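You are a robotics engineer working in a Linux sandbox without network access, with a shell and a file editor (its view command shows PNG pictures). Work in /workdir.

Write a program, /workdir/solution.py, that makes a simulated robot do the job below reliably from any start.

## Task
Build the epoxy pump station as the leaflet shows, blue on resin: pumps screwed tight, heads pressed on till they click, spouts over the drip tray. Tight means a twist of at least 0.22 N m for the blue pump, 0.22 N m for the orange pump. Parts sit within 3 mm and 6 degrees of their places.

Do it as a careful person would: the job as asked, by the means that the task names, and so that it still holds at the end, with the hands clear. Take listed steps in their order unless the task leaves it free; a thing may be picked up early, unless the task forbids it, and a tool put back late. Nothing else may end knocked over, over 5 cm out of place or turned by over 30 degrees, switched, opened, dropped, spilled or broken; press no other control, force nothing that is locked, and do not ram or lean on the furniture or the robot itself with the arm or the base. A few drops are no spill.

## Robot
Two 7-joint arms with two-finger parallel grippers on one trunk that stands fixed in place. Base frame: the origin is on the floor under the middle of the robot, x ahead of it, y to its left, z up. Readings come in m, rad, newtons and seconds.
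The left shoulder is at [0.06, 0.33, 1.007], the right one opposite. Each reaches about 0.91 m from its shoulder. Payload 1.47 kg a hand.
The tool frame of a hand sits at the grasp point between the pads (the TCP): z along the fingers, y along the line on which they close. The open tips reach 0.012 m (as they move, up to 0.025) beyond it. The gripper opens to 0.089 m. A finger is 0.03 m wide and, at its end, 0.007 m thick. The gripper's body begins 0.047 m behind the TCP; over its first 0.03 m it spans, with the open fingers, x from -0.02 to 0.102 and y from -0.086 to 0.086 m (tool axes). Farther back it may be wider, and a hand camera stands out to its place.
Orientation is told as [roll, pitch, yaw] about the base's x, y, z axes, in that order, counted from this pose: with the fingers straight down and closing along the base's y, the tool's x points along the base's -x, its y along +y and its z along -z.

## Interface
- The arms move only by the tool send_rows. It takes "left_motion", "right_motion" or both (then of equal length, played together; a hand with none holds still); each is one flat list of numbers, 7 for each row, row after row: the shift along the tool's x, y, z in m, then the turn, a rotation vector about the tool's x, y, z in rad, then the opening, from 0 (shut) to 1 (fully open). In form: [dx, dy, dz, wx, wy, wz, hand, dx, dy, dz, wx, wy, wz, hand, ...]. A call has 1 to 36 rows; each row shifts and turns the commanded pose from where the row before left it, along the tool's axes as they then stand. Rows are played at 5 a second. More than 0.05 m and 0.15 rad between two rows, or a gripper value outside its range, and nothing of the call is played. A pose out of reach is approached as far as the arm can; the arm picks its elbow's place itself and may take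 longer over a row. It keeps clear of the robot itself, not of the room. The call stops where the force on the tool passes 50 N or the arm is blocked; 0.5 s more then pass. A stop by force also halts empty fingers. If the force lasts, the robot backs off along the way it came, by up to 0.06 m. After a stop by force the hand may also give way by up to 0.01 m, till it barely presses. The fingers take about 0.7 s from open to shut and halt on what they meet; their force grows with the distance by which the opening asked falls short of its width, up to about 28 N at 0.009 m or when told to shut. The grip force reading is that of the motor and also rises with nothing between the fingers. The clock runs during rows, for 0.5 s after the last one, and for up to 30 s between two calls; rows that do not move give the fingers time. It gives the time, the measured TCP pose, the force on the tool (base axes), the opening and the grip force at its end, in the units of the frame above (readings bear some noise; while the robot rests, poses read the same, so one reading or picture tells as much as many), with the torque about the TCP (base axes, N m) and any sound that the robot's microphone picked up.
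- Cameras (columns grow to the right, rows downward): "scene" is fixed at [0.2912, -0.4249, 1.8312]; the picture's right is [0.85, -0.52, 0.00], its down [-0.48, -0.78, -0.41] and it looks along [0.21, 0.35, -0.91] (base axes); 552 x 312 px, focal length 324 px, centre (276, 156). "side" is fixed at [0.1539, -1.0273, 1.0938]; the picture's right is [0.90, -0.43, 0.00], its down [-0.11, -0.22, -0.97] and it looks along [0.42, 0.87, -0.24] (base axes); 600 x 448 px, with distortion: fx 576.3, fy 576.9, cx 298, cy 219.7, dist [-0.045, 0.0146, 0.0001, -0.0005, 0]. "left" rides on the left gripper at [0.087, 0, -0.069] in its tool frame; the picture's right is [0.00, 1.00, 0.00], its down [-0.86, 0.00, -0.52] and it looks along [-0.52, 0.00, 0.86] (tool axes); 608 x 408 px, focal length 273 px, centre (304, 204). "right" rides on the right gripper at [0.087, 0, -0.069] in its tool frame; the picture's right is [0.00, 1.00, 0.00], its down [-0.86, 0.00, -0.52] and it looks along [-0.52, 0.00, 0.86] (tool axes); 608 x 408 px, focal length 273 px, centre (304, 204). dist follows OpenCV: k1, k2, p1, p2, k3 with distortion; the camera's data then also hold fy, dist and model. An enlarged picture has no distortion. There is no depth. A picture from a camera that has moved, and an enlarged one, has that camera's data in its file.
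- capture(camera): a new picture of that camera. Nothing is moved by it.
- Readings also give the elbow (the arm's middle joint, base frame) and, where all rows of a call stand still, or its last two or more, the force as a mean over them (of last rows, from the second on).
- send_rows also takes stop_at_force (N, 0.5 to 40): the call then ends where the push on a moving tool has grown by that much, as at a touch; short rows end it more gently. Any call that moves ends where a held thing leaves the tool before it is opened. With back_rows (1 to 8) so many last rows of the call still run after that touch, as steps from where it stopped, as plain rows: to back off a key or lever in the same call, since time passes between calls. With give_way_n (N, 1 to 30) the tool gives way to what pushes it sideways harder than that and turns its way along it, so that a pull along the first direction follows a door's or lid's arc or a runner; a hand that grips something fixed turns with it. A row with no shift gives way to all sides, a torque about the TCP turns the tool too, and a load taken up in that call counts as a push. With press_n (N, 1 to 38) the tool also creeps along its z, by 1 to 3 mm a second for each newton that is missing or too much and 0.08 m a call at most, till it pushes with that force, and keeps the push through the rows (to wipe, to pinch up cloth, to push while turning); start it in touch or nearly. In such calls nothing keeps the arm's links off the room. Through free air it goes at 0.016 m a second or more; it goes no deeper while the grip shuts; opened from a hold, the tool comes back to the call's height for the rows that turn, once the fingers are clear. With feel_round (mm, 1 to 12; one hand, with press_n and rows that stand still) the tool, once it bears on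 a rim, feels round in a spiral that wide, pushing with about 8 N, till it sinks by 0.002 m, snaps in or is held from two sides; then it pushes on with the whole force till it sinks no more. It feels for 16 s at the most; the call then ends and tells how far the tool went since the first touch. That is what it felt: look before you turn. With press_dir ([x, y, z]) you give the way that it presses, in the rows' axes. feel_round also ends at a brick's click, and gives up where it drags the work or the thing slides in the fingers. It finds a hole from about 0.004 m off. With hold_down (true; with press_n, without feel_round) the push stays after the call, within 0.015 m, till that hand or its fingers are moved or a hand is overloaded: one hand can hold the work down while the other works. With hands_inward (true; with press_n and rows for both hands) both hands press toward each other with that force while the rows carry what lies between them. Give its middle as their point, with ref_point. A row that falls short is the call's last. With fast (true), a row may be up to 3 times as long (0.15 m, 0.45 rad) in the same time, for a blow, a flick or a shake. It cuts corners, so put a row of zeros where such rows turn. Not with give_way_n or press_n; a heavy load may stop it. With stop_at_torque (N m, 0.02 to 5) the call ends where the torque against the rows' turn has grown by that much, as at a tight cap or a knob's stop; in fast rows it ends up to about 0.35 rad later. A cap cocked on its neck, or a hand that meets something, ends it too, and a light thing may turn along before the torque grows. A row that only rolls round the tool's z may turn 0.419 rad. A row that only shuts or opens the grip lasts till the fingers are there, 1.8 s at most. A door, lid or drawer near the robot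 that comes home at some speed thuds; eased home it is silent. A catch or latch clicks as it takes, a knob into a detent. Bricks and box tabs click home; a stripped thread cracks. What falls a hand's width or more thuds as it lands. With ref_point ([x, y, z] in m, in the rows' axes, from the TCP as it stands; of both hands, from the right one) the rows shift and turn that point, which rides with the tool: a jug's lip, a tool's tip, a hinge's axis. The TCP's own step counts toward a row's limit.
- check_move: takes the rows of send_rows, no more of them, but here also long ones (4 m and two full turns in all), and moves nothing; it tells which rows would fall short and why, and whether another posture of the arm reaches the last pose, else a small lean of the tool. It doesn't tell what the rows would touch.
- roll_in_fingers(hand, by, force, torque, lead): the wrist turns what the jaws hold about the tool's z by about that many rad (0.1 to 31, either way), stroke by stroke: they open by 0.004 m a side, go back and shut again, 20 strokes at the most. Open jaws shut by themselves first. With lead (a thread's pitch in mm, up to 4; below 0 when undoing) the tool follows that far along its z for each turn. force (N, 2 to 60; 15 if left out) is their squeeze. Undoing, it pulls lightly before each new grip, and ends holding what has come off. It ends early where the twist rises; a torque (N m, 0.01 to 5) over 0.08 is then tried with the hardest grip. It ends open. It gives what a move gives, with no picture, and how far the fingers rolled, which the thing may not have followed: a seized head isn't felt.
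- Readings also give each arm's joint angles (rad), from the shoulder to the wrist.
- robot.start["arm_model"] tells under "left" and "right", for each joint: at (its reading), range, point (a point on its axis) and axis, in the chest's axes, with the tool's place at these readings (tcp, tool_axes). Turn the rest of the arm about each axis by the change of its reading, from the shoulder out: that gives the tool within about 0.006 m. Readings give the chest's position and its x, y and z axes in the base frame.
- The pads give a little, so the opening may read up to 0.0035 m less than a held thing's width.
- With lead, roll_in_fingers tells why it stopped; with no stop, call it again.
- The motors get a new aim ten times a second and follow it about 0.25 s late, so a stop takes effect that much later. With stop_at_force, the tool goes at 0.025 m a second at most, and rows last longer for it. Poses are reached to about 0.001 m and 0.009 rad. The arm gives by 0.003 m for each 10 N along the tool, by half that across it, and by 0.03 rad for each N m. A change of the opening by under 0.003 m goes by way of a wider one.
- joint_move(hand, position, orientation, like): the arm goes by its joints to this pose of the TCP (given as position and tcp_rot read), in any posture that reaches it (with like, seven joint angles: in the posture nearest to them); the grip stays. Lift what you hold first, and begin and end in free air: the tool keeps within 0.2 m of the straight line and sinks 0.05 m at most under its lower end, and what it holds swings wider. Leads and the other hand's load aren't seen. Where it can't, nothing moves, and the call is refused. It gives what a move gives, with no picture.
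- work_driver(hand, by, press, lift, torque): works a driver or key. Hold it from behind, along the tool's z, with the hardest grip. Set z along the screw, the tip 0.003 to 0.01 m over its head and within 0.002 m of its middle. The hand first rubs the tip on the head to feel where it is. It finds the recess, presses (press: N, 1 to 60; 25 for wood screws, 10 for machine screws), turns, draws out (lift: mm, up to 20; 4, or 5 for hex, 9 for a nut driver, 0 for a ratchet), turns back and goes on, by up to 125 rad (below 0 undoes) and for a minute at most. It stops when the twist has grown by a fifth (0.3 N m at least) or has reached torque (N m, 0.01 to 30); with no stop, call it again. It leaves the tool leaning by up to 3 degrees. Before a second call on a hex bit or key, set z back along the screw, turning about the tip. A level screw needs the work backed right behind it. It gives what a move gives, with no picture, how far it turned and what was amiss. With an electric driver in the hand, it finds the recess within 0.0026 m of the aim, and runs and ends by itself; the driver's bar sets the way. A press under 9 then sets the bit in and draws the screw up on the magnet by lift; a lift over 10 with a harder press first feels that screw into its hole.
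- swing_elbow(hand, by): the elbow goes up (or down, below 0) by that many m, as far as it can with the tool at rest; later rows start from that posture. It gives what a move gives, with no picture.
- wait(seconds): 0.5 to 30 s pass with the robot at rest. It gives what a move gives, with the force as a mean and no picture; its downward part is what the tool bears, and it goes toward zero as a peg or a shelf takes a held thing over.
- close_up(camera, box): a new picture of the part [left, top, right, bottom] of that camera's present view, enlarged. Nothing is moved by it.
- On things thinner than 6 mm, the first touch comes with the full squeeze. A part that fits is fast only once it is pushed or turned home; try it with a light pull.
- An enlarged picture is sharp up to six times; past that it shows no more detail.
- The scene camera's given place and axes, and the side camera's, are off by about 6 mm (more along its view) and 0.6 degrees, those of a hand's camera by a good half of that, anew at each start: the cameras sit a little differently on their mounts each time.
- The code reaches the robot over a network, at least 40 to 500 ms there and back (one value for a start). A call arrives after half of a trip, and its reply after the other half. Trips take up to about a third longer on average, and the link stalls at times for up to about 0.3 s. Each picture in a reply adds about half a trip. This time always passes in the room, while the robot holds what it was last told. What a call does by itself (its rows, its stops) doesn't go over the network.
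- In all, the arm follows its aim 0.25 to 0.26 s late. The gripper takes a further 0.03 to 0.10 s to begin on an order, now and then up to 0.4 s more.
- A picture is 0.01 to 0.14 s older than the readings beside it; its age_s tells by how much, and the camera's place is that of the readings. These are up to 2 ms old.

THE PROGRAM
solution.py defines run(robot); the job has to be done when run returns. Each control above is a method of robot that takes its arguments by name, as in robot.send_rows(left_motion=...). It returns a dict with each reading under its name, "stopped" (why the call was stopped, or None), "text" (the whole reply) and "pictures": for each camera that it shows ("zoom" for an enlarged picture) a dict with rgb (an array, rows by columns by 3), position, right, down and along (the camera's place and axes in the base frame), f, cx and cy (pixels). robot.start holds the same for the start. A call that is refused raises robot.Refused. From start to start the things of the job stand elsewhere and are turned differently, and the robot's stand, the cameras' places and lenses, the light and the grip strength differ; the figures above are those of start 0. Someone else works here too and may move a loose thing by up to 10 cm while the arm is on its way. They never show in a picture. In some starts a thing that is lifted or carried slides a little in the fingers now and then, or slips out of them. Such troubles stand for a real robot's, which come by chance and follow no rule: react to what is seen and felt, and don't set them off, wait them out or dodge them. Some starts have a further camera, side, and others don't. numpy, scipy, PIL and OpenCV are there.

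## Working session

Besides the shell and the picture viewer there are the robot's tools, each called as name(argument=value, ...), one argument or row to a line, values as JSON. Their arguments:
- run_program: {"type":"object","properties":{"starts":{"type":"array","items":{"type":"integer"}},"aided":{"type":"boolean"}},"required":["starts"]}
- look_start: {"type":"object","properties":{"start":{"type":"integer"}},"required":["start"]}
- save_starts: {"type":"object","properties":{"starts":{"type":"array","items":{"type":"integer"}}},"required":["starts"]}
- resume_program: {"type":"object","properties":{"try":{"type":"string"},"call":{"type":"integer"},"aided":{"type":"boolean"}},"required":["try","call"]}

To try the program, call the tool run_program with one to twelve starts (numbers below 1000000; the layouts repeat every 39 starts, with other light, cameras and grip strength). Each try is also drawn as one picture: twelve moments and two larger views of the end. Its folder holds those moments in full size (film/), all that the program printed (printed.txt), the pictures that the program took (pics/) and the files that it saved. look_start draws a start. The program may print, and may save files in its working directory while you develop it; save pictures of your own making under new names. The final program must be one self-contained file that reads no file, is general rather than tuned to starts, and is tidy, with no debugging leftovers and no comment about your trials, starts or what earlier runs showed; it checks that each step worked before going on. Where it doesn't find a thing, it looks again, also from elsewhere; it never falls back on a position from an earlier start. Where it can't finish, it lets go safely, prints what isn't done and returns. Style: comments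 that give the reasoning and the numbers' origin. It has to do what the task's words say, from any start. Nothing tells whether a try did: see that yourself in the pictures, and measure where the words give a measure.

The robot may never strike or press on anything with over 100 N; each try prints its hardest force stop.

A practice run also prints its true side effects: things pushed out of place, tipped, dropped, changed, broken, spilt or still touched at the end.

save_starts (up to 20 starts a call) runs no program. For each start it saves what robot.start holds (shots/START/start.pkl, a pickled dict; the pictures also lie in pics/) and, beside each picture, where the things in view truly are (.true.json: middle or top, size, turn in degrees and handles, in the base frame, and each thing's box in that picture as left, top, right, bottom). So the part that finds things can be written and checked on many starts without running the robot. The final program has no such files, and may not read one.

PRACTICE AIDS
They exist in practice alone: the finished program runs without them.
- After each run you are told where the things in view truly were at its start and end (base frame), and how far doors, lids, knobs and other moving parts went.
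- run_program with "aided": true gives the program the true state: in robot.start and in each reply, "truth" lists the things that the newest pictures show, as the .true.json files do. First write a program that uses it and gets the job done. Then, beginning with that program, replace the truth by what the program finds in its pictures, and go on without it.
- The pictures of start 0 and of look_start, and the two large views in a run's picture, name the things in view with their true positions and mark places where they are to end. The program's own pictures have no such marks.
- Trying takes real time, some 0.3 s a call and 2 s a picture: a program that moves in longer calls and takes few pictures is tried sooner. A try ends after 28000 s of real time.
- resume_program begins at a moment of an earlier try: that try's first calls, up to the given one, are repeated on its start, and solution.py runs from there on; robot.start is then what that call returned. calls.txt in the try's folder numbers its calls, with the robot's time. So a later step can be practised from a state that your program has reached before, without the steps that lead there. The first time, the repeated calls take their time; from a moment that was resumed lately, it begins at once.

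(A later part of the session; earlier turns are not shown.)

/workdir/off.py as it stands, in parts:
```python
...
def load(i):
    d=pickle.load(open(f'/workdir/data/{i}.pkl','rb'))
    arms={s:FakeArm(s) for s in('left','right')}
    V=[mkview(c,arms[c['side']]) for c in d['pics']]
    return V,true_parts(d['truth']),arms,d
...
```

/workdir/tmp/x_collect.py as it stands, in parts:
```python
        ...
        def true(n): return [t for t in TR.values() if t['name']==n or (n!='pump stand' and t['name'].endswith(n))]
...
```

```bash
cd /workdir && python - <<'E'
import cv2,glob
fs=sorted(glob.glob('runs/024_start39/pics/0[0-3]*_left.png'))[:10]+sorted(glob.glob('runs/024_start39/pics/0[3-9]*_right.png'))[:6]
print(fs)
import numpy as np
ims=[cv2.imread(f) for f in fs]
ims=[i for i in ims if i.shape==ims[0].shape]
cv2.imwrite('tmp/a.png', np.vstack([np.hstack(ims[3:6]),np.hstack(ims[13:16])]))
E
ls -d runs/*; ls pics
```

```text
['runs/024_start39/pics/000_left.png', 'runs/024_start39/pics/009_left.png', 'runs/024_start39/pics/012_left.png', 'runs/024_start39/pics/014_left.png', 'runs/024_start39/pics/018_left.png', 'runs/024_start39/pics/020_left.png', 'runs/024_start39/pics/022_left.png', 'runs/024_start39/pics/026_left.png', 'runs/024_start39/pics/028_left.png', 'runs/024_start39/pics/031_left.png', 'runs/024_start39/pics/087_right.png', 'runs/024_start39/pics/089_right.png', 'runs/024_start39/pics/092_right.png', 'runs/024_start39/pics/095_right.png', 'runs/024_start39/pics/098_right.png']
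runs/020_start5
runs/021_start12
runs/021_start42
runs/021_start5
runs/021_start7
runs/022_start39
runs/022_start40
runs/022_start41
runs/022_start42
runs/022_start43
runs/022_start44
runs/022_start45
runs/022_start46
runs/022_start47
runs/022_start48
runs/022_start49
runs/022_start50
runs/023_start0
runs/023_start2
runs/023_start3
runs/023_start9
runs/024_start39
runs/024_start44
runs/024_start48
runs/024_start49
runs/024_start51
runs/024_start52
runs/024_start53
runs/024_start54
runs/024_start55
runs/024_start56
runs/024_start57
runs/024_start58
runs/025_start78
runs/025_start79
runs/025_start80
runs/025_start81
runs/025_start82
runs/025_start83
runs/025_start84
runs/025_start85
runs/025_start86
runs/025_start88
runs/026_start84
runs/026_start87
runs/026_start89
runs/026_start90
runs/026_start91
runs/026_start92
runs/026_start93
runs/026_start94
runs/026_start95
runs/026_start96Traceback (most recent call last):
  File "<stdin>", line 7, in <module>
    return _nx.concatenate(arrs, 0, dtype=dtype, casting=casting)
           ~~~~~~~~~~~~~~~^^^^^^^^^^^^^^^^^^^^^^^^^^^^^^^^^^^^^^^
ValueError: all the input array dimensions except for the concatenation axis must match exactly, but along dimension 1, the array at index 0 has size 1824 and the array at index 1 has size 1216
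```

View /workdir/tmp/a.png

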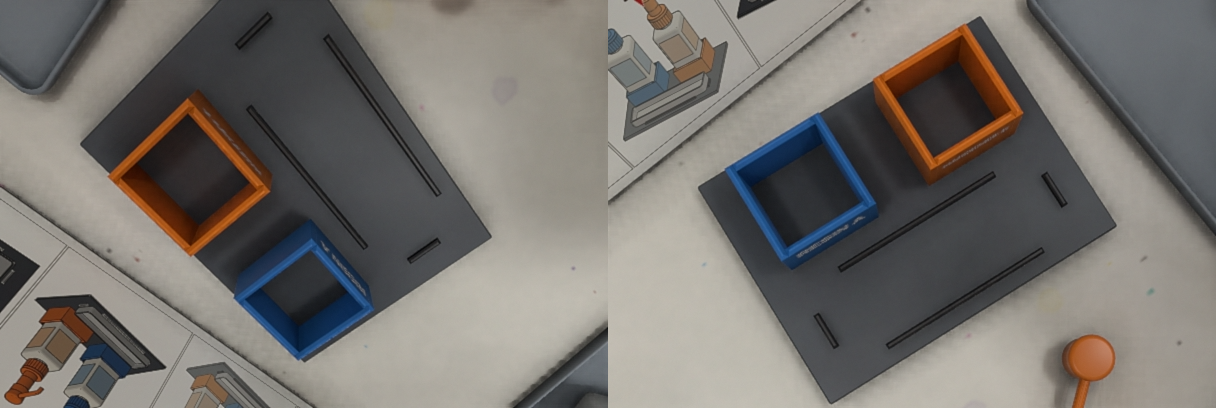

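```bash
cd /workdir && python - <<'E'
import cv2,glob
import numpy as np
fs=sorted(glob.glob('runs/024_start39/pics/*_right.png'))[1:10]
print(fs)
ims=[cv2.imread(f) for f in fs]
cv2.imwrite('tmp/a.png', np.hstack([cv2.resize(ims[k],None,fx=1.5,fy=1.5,interpolation=cv2.INTER_CUBIC) for k in (6,7)]))
E
```

```text
['runs/024_start39/pics/087_right.png', 'runs/024_start39/pics/089_right.png', 'runs/024_start39/pics/092_right.png', 'runs/024_start39/pics/095_right.png', 'runs/024_start39/pics/098_right.png', 'runs/024_start39/pics/100_right.png', 'runs/024_start39/pics/104_right.png', 'runs/024_start39/pics/106_right.png', 'runs/024_start39/pics/108_right.png']
```

View /workdir/tmp/a.png

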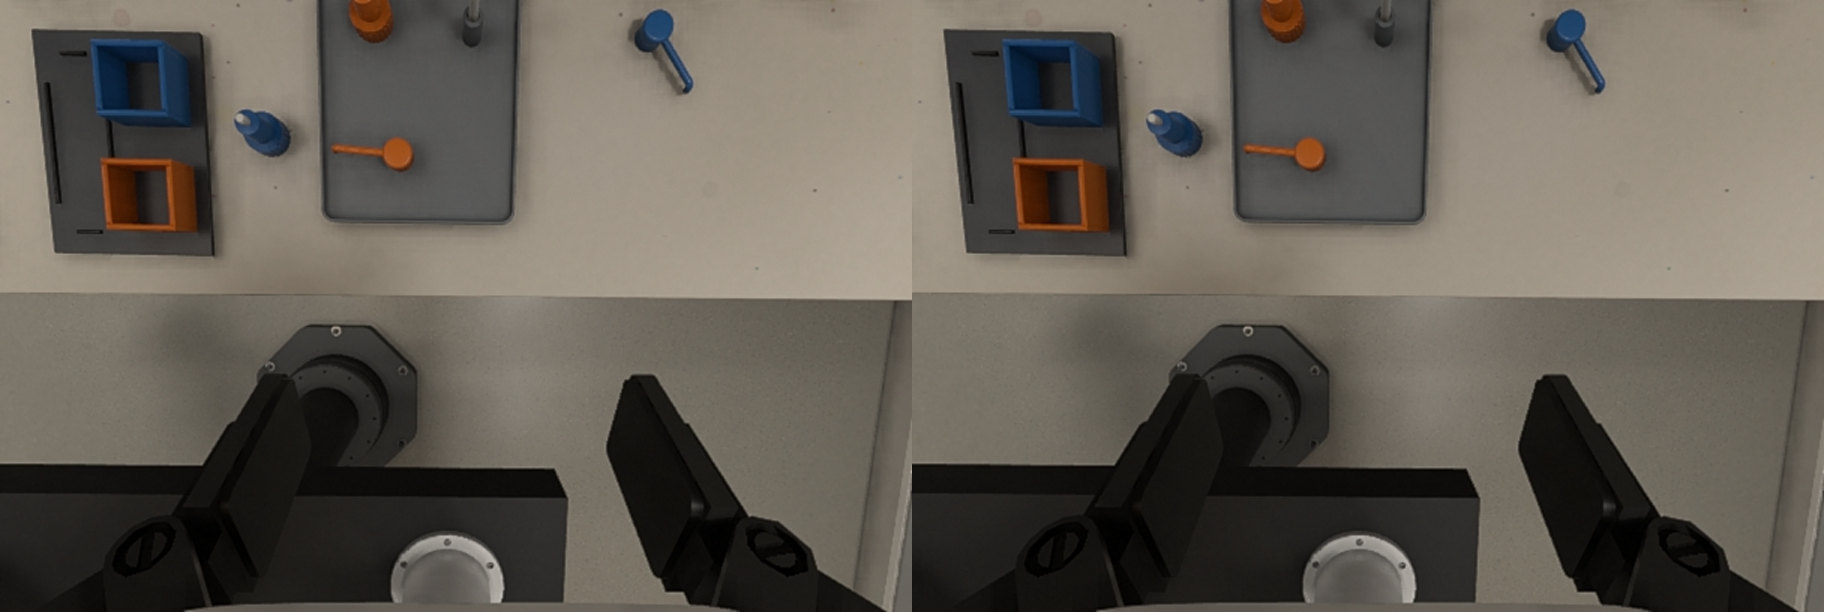

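```bash
cd /workdir && ls runs/024_start39/pics | grep png | tr '\n' ' ' | cut -c1-1500; ls tmp/o1 tmp/o2 | head -20; ls -la start0 pics
```

```text
000_left.png 000_right.png 000_scene.png 000_side.png 009_left.png 012_left.png 014_left.png 018_left.png 020_left.png 022_left.png 026_left.png 028_left.png 031_left.png 034_left.png 037_left.png 039_left.png 043_left.png 045_left.png 047_left.png 051_left.png 053_left.png 056_left.png 059_left.png 062_left.png 064_left.png 068_left.png 070_left.png 072_left.png 076_left.png 078_left.png 081_left.png 087_right.png 089_right.png 092_right.png 095_right.png 098_right.png 100_right.png 104_right.png 106_right.png 108_right.png 112_right.png 114_right.png 117_right.png 120_right.png 122_right.png 125_right.png 128_right.png 130_right.png 133_right.png 136_right.png 138_right.png 141_right.png 144_right.png 146_right.png 148_right.png 152_right.png 154_right.png 156_right.png 161_zoom.png 163_zoom.png 165_zoom.png 169_zoom.png 171_zoom.png 173_zoom.png 176_zoom.png 179_zoom.png 181_zoom.png 184_zoom.png 186_zoom.png 189_zoom.png 195_zoom.png 198_zoom.png 200_zoom.png 203_zoom.png 205_zoom.png 207_zoom.png 211_zoom.png 213_zoom.png 215_zoom.png 218_zoom.png 221_zoom.png 223_zoom.png 230_zoom.png 232_zoom.png 234_zoom.png 239_zoom.png 241_zoom.png 243_zoom.png 248_right.png 250_right.png 252_right.png 256_right.png 258_right.png 263_zoom.png 265_zoom.png 268_zoom.png 274_zoom.png 277_zoom.png 279_zoom.png 282_zoom.png 284_zoom.png 286_zoom.png 292_zoom.png 294_zoom.png 296_zoom.png 299_left.png 301_left.png 303_left.png 306_left.png 309_left.png 311_left.png 317_zoom.png 319_zoom.p
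tmp/o1
tmp/o2
pics:
total 8
drwxr-xr-x  2 agent agent 4096 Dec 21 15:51 .
drwxr-xr-x 10 agent agent 4096 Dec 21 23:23 ..

start0:
total 12
drwxr-xr-x  3 agent agent 4096 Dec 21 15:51 .
drwxr-xr-x 10 agent agent 4096 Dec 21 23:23 ..
drwxr-xr-x  2 agent agent 4096 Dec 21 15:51 pics
```

```bash
cd /workdir && python - <<'E'
import cv2,glob
import numpy as np
fs=['runs/024_start39/pics/%s.png'%n for n in ('141_right','144_right','146_right','148_right','152_right','156_right')]
ims=[cv2.imread(f) for f in fs]
cv2.imwrite('tmp/a.png', np.vstack([np.hstack(ims[:3]),np.hstack(ims[3:])]))
E
grep -v -E '^ *$' runs/024_start39/printed.txt | head -20 | cut -c1-150; head -20 runs/024_start39/calls.txt | cut -c1-150
```

```text
[  14.6 c7]   creep [ 0.7 -0.9  0.2]
[  16.4 c9]   creep [ 0.5 -0.8  0.2]
[  18.3 c11]   creep [ 0.6 -0.9  0.2]
[  21.9 c14]   creep [ 1.1 -1.   0. ]
[  23.8 c16]   creep [ 0.9 -0.8  0. ]
[  25.6 c18]   creep [ 1.  -0.8  0. ]
[  29.2 c21]   creep [ 0.8 -0.8  0.2]
[  31.0 c23]   creep [ 0.7 -0.7  0.3]
[  32.9 c25]   creep [ 0.7 -0.7  0.3]
[  37.1 c28]   creep [ 1.3 -0.6  0.1]
[  39.0 c30]   creep [ 0.9 -1.1  0.1]
[  40.9 c32]   creep [ 0.9 -1.1  0.1]
[  44.4 c35]   creep [ 1.  -1.2  0.3]
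[  46.3 c37]   creep [ 0.9 -0.8  0.1]
[  48.2 c39]   creep [ 0.9 -0.8  0.2]
[  51.8 c42]   creep [ 0.7 -1.1  0.6]
[  53.6 c44]   creep [ 1.  -0.9  0.4]
[  55.5 c46]   creep [ 1.  -0.9  0.4]
[  60.2 c49]   creep [ 0.8 -0.9  0.3]
[  62.0 c51]   creep [ 1.3 -0.7  0.1]
1 1.6 s send_rows
2 5.6 s joint_move
3 7.2 s send_rows
4 10.8 s joint_move
5 11.9 s send_rows
6 14.6 s send_rows
7 14.9 s capture
8 16.4 s wait
9 16.8 s capture
10 18.3 s wait
11 18.6 s capture
12 20.2 s wait
13 21.9 s send_rows
14 22.2 s capture
15 23.8 s wait
16 24.1 s capture
17 25.6 s wait
18 25.9 s capture
19 27.5 s wait
20 29.2 s send_rows
```

View /workdir/tmp/a.png

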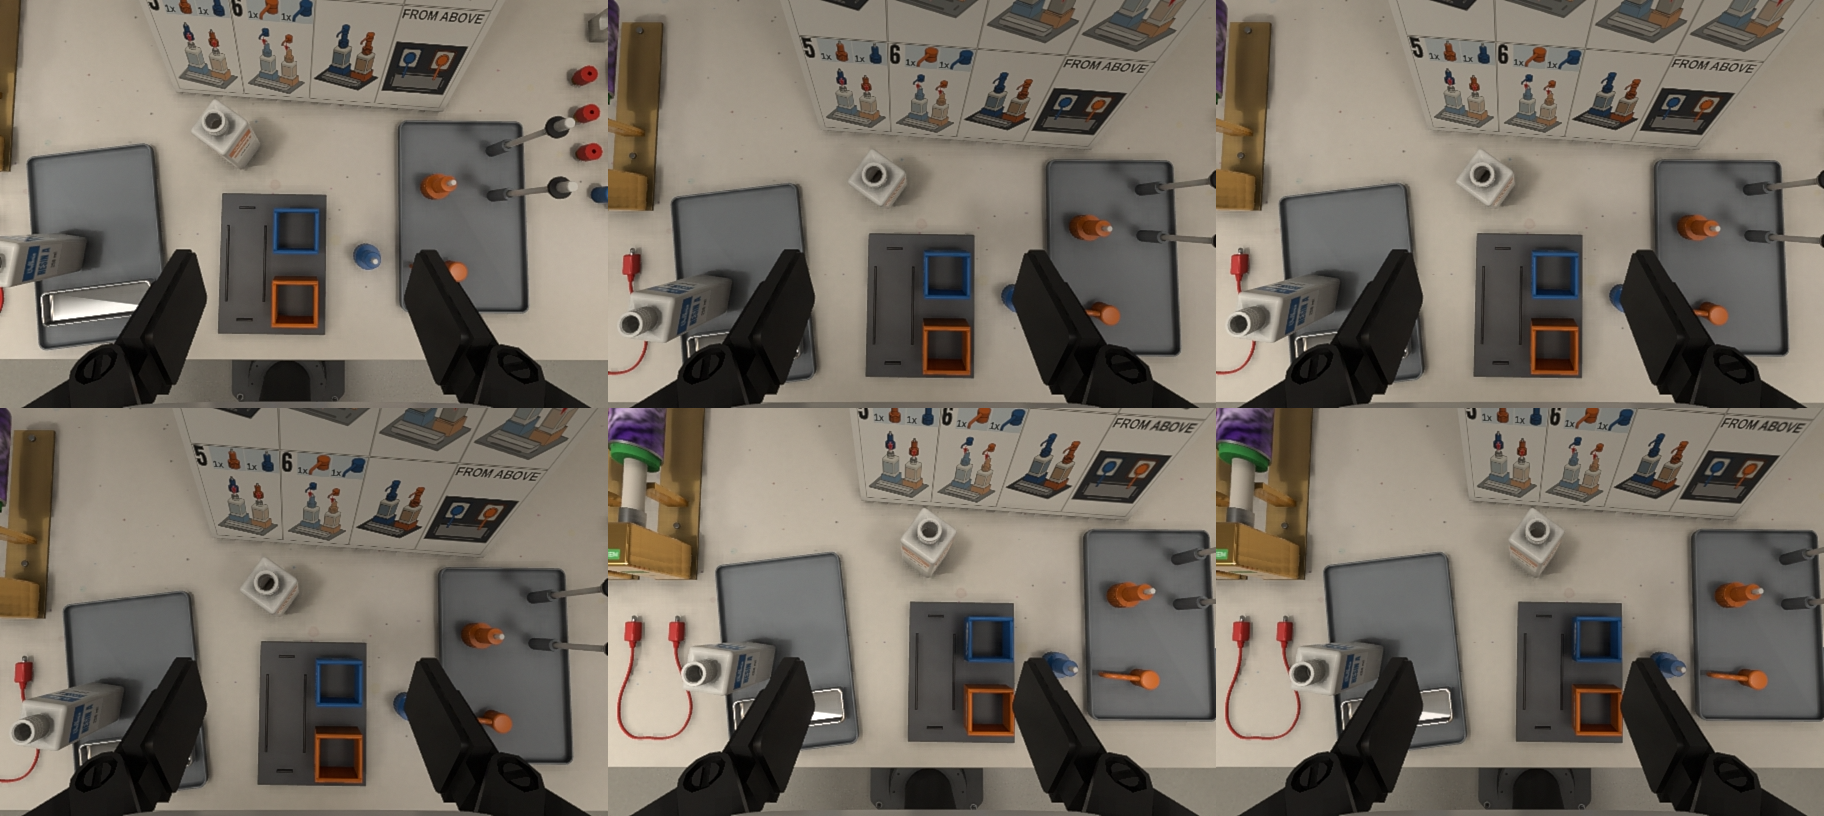

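```bash
cd /workdir && python - <<'E'
import cv2,glob,json
import numpy as np
ims=[]
for s in range(0,20):
    t=json.load(open(f'shots/{s}/pics/000_scene.true.json')) if glob.glob(f'shots/{s}/pics/000_scene.true.json') else None
    if s==0: print(glob.glob(f'shots/{s}/pics/*'))
    im=cv2.imread(f'shots/{s}/pics/000_scene.png')
    ims.append(cv2.resize(cv2.rotate(im[10:230,310:480],cv2.ROTATE_90_COUNTERCLOCKWISE),None,fx=2,fy=2,interpolation=cv2.INTER_CUBIC))
cv2.imwrite('tmp/a.png', np.vstack([np.hstack(ims[k:k+4]) for k in (0,4,8)]))
E
```

```text
['shots/0/pics/000_scene.png', 'shots/0/pics/000_left.json', 'shots/0/pics/000_left.png', 'shots/0/pics/000_side.true.json', 'shots/0/pics/000_scene.json', 'shots/0/pics/000_scene.true.json', 'shots/0/pics/000_right.true.json', 'shots/0/pics/000_right.png', 'shots/0/pics/000_left.true.json', 'shots/0/pics/000_side.json', 'shots/0/pics/000_right.json', 'shots/0/pics/000_side.png']
```

View /workdir/tmp/a.png

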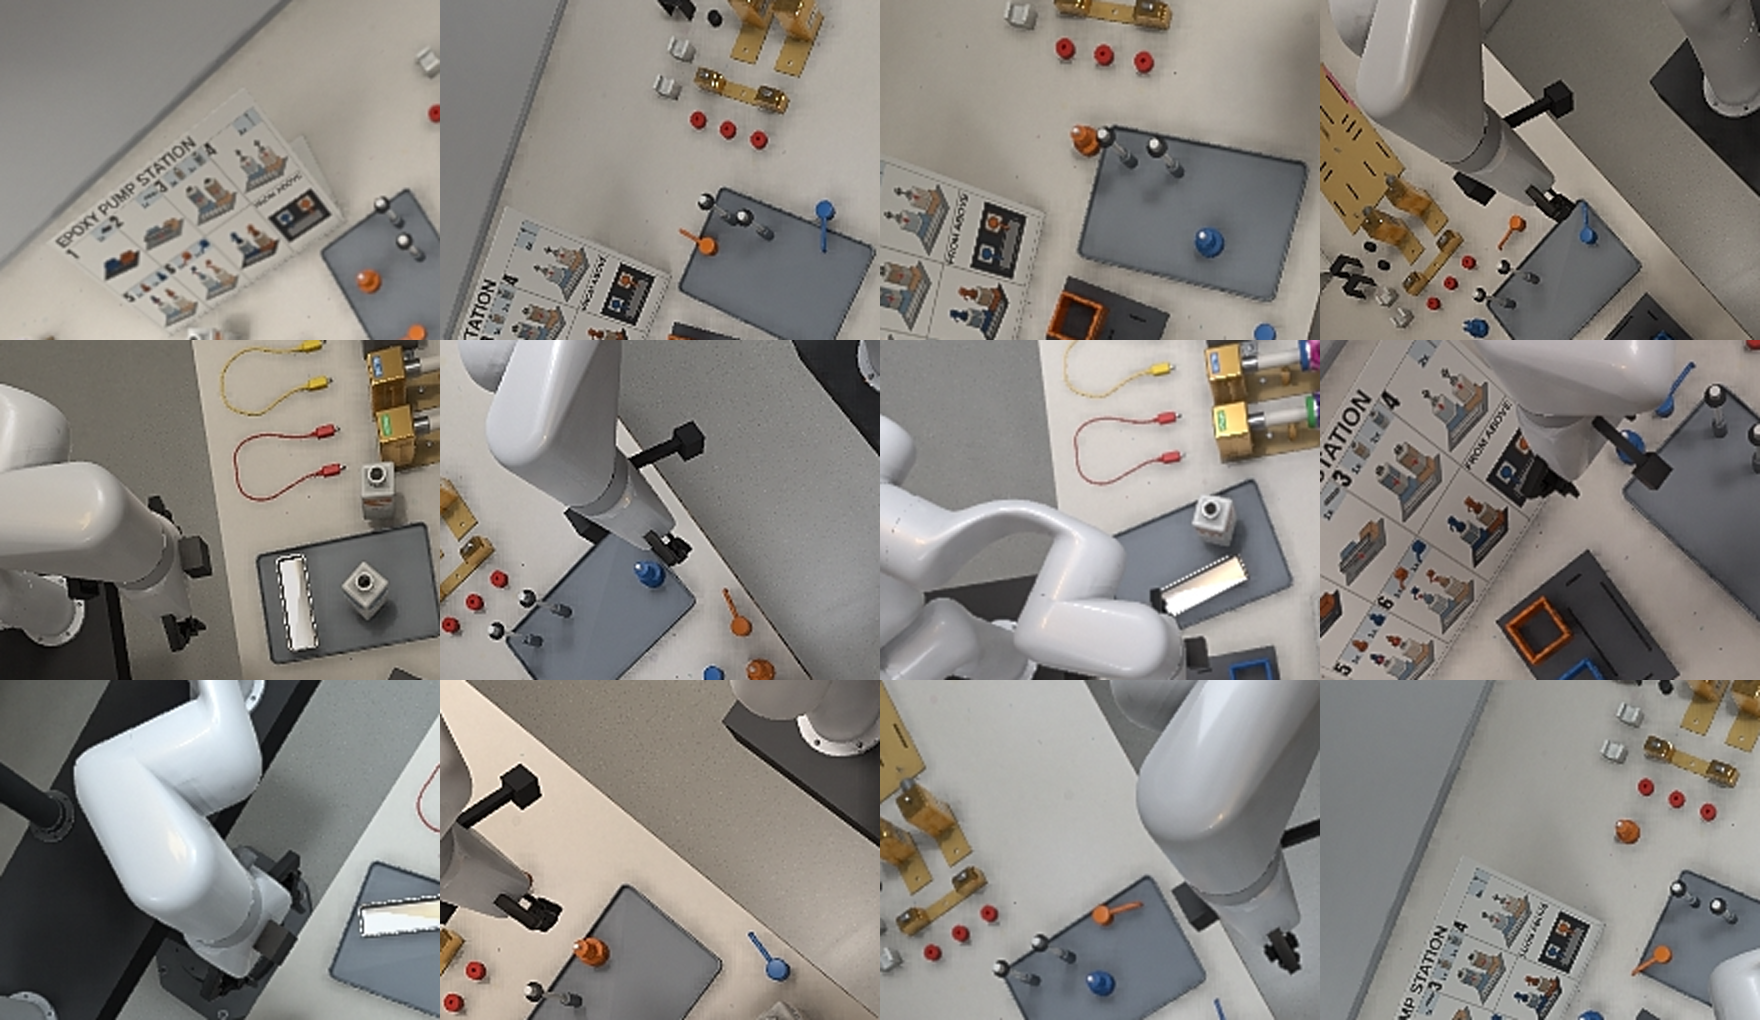

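```bash
cd /workdir && awk 'length>120 {print FILENAME":"FNR": "$0}' src/[a-w]_*.py; python -m pyflakes lib.py 2>&1 | head; cat ed.py
```

```text
src/b_shapes.py:63:     wall = [(0.0268, PLATE_TOP), (0.0314, PLATE_TOP), (0.0314, 0.042), (0.0304, 0.043), (0.0274, 0.043), (0.0268, 0.039)]
src/b_shapes.py:126:     finger = [(pad, tip), (pad + 0.007, tip), (pad + 0.014, tip - 0.011), (pad + 0.014, tip - 0.042), (pad, tip - 0.042)]
src/d_vision.py:116:         best = np.argmax(np.where(peak, response * (1 - 0.7 * (steps / reach) ** 2), -1), axis=1).clip(1, len(steps) - 2)
src/d_vision.py:167:             state = state - np.linalg.solve(slopes * weights @ slopes.T + np.eye(len(state)), slopes @ (weights * miss) + state)
src/e_search.py:34:                     source, view.homography(height) @ cells, self.shape[::-1], flags=cv2.INTER_LINEAR | cv2.WARP_INVERSE_MAP))
src/f_plan.py:126:                Grip(0.0278, 0.042, 0.042, (0, -0.003), (0,), both_ways(2.2, 2.4), both_ways(SPOUT_DIP, np.pi - SPOUT_DIP)),
src/f_plan.py:166:     for heading, offset, lean, tip, inset in itertools.product(grip.headings, grip.offsets, grip.leans, grip.tips, grip.insets):
src/g_cell.py:83:         if arm.pose[2, 3] < 1.06 and arm is self.busy:  # not as it was found: its last joint may be near either end stop
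src/g_cell.py:130:             self.travel(arm, arm.camera_pose([x + dx, y + dy * arm.sign, SURVEY_HEIGHT], 0, 0.42 if x < 0.55 else 0.6), 0.06)
src/g_cell.py:146:         for turn, lean, back in itertools.product((0, *both_ways(0.3, 0.6)), np.arange(0, 0.8, 0.15), (0, 0.05, 0.1, 0.16, 0.24)):
src/g_cell.py:154:         usable = (arm.slack(poses) > 0.005) & (poses[:, 1, 3] * arm.sign > -0.3) & (abs(u - 304) < 250) & (abs(v - 140) < 100)
src/g_cell.py:171:         (_, self.stand.pose), = Overhead(views).matches(self.stand, frame(UP * BENCH), np.radians(np.arange(0, 360, 6)), 1)
src/g_cell.py:211:         bands = apply(pose, [side[:3, :3] @ (0.026, y, 0.084) for side in quarter_turns() for y in np.arange(-0.018, 0.02, 0.003)])
src/g_cell.py:228:         sought, others = (self.with_riders(), self.others(part, *self.mounted)) if part is self.stand else (part, self.others(part))
src/g_cell.py:240:         found = self.candidates(sought, others, overhead, shifted(on_bench(part), UP * 0.002 * (part is not self.stand)))
src/g_cell.py:245:             found += self.candidates(part, others, overhead, shifted(on_bench(part), UP * 0.01), 3)  # on the stand's plate
src/g_cell.py:278:         for _, pose in sorted(self.candidates(big_tray, [], overhead, frame(UP * BENCH), 8), key=lambda entry: -entry[0]):
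src/g_cell.py:285:                          for tube in self.others() if tube.kind == "tube" and not tube.fallen and tube.pose[2, 3] < BENCH + 0.008]
src/h_hands.py:47:                 costs += 2 * (side == arm.side) * (np.abs(tools - tool)[..., :3, :] < (0.1, 0.1, 0.1, 0.02)).all((-1, -2))
src/h_hands.py:69:             costs += 2 * terrain.around(radius + 0.04)[tuple(cells.T)] + np.linalg.norm((places - part.middle)[:, :2], axis=1) / 2
src/h_hands.py:88:             if min(np.linalg.norm((other.middle - place)[:2]) for place in (part.middle, *(goal[:3, 3] for goal in goals[:1]))) < 0.17:
src/h_hands.py:154:         for x, z in ((0.004, 0.004), (-0.004, -0.004), *((0, z) for z in np.arange(0.009, min(depth, 0.05) - 0.004, 0.007))):
src/h_hands.py:191:             plan = self.plan(part, self.free_spots(part, part.fallen - 1, 8) if part.fallen and part.kind != "tube" else [goal])
src/i_job.py:93:             arm.play([about(arm.pose, seat[:3, 3], angle) for angle in np.linspace(0, off, int(abs(off) / 0.06) + 2)[1:]], still=1)
src/i_job.py:124:             totals = costs[:, None] + (np.where(free, ahead, 0).sum(0) + 40) / np.maximum(steps, 1e-6) + (arm is not self.busy) / 2
python3.13: No module named pyflakes
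def sub(f,*pairs):
    s=open(f).read()
    for a,b in pairs:
        assert s.count(a)==1,(f,a,s.count(a))
        s=s.replace(a,b)
    open(f,'w').write(s)
def between(f,a,b,new):
    s=open(f).read(); assert s.count(a)==1,(f,a); i=s.index(a); j=s.index(b,i) if b else len(s)
    open(f,'w').write(s[:i]+new+s[j:])
```

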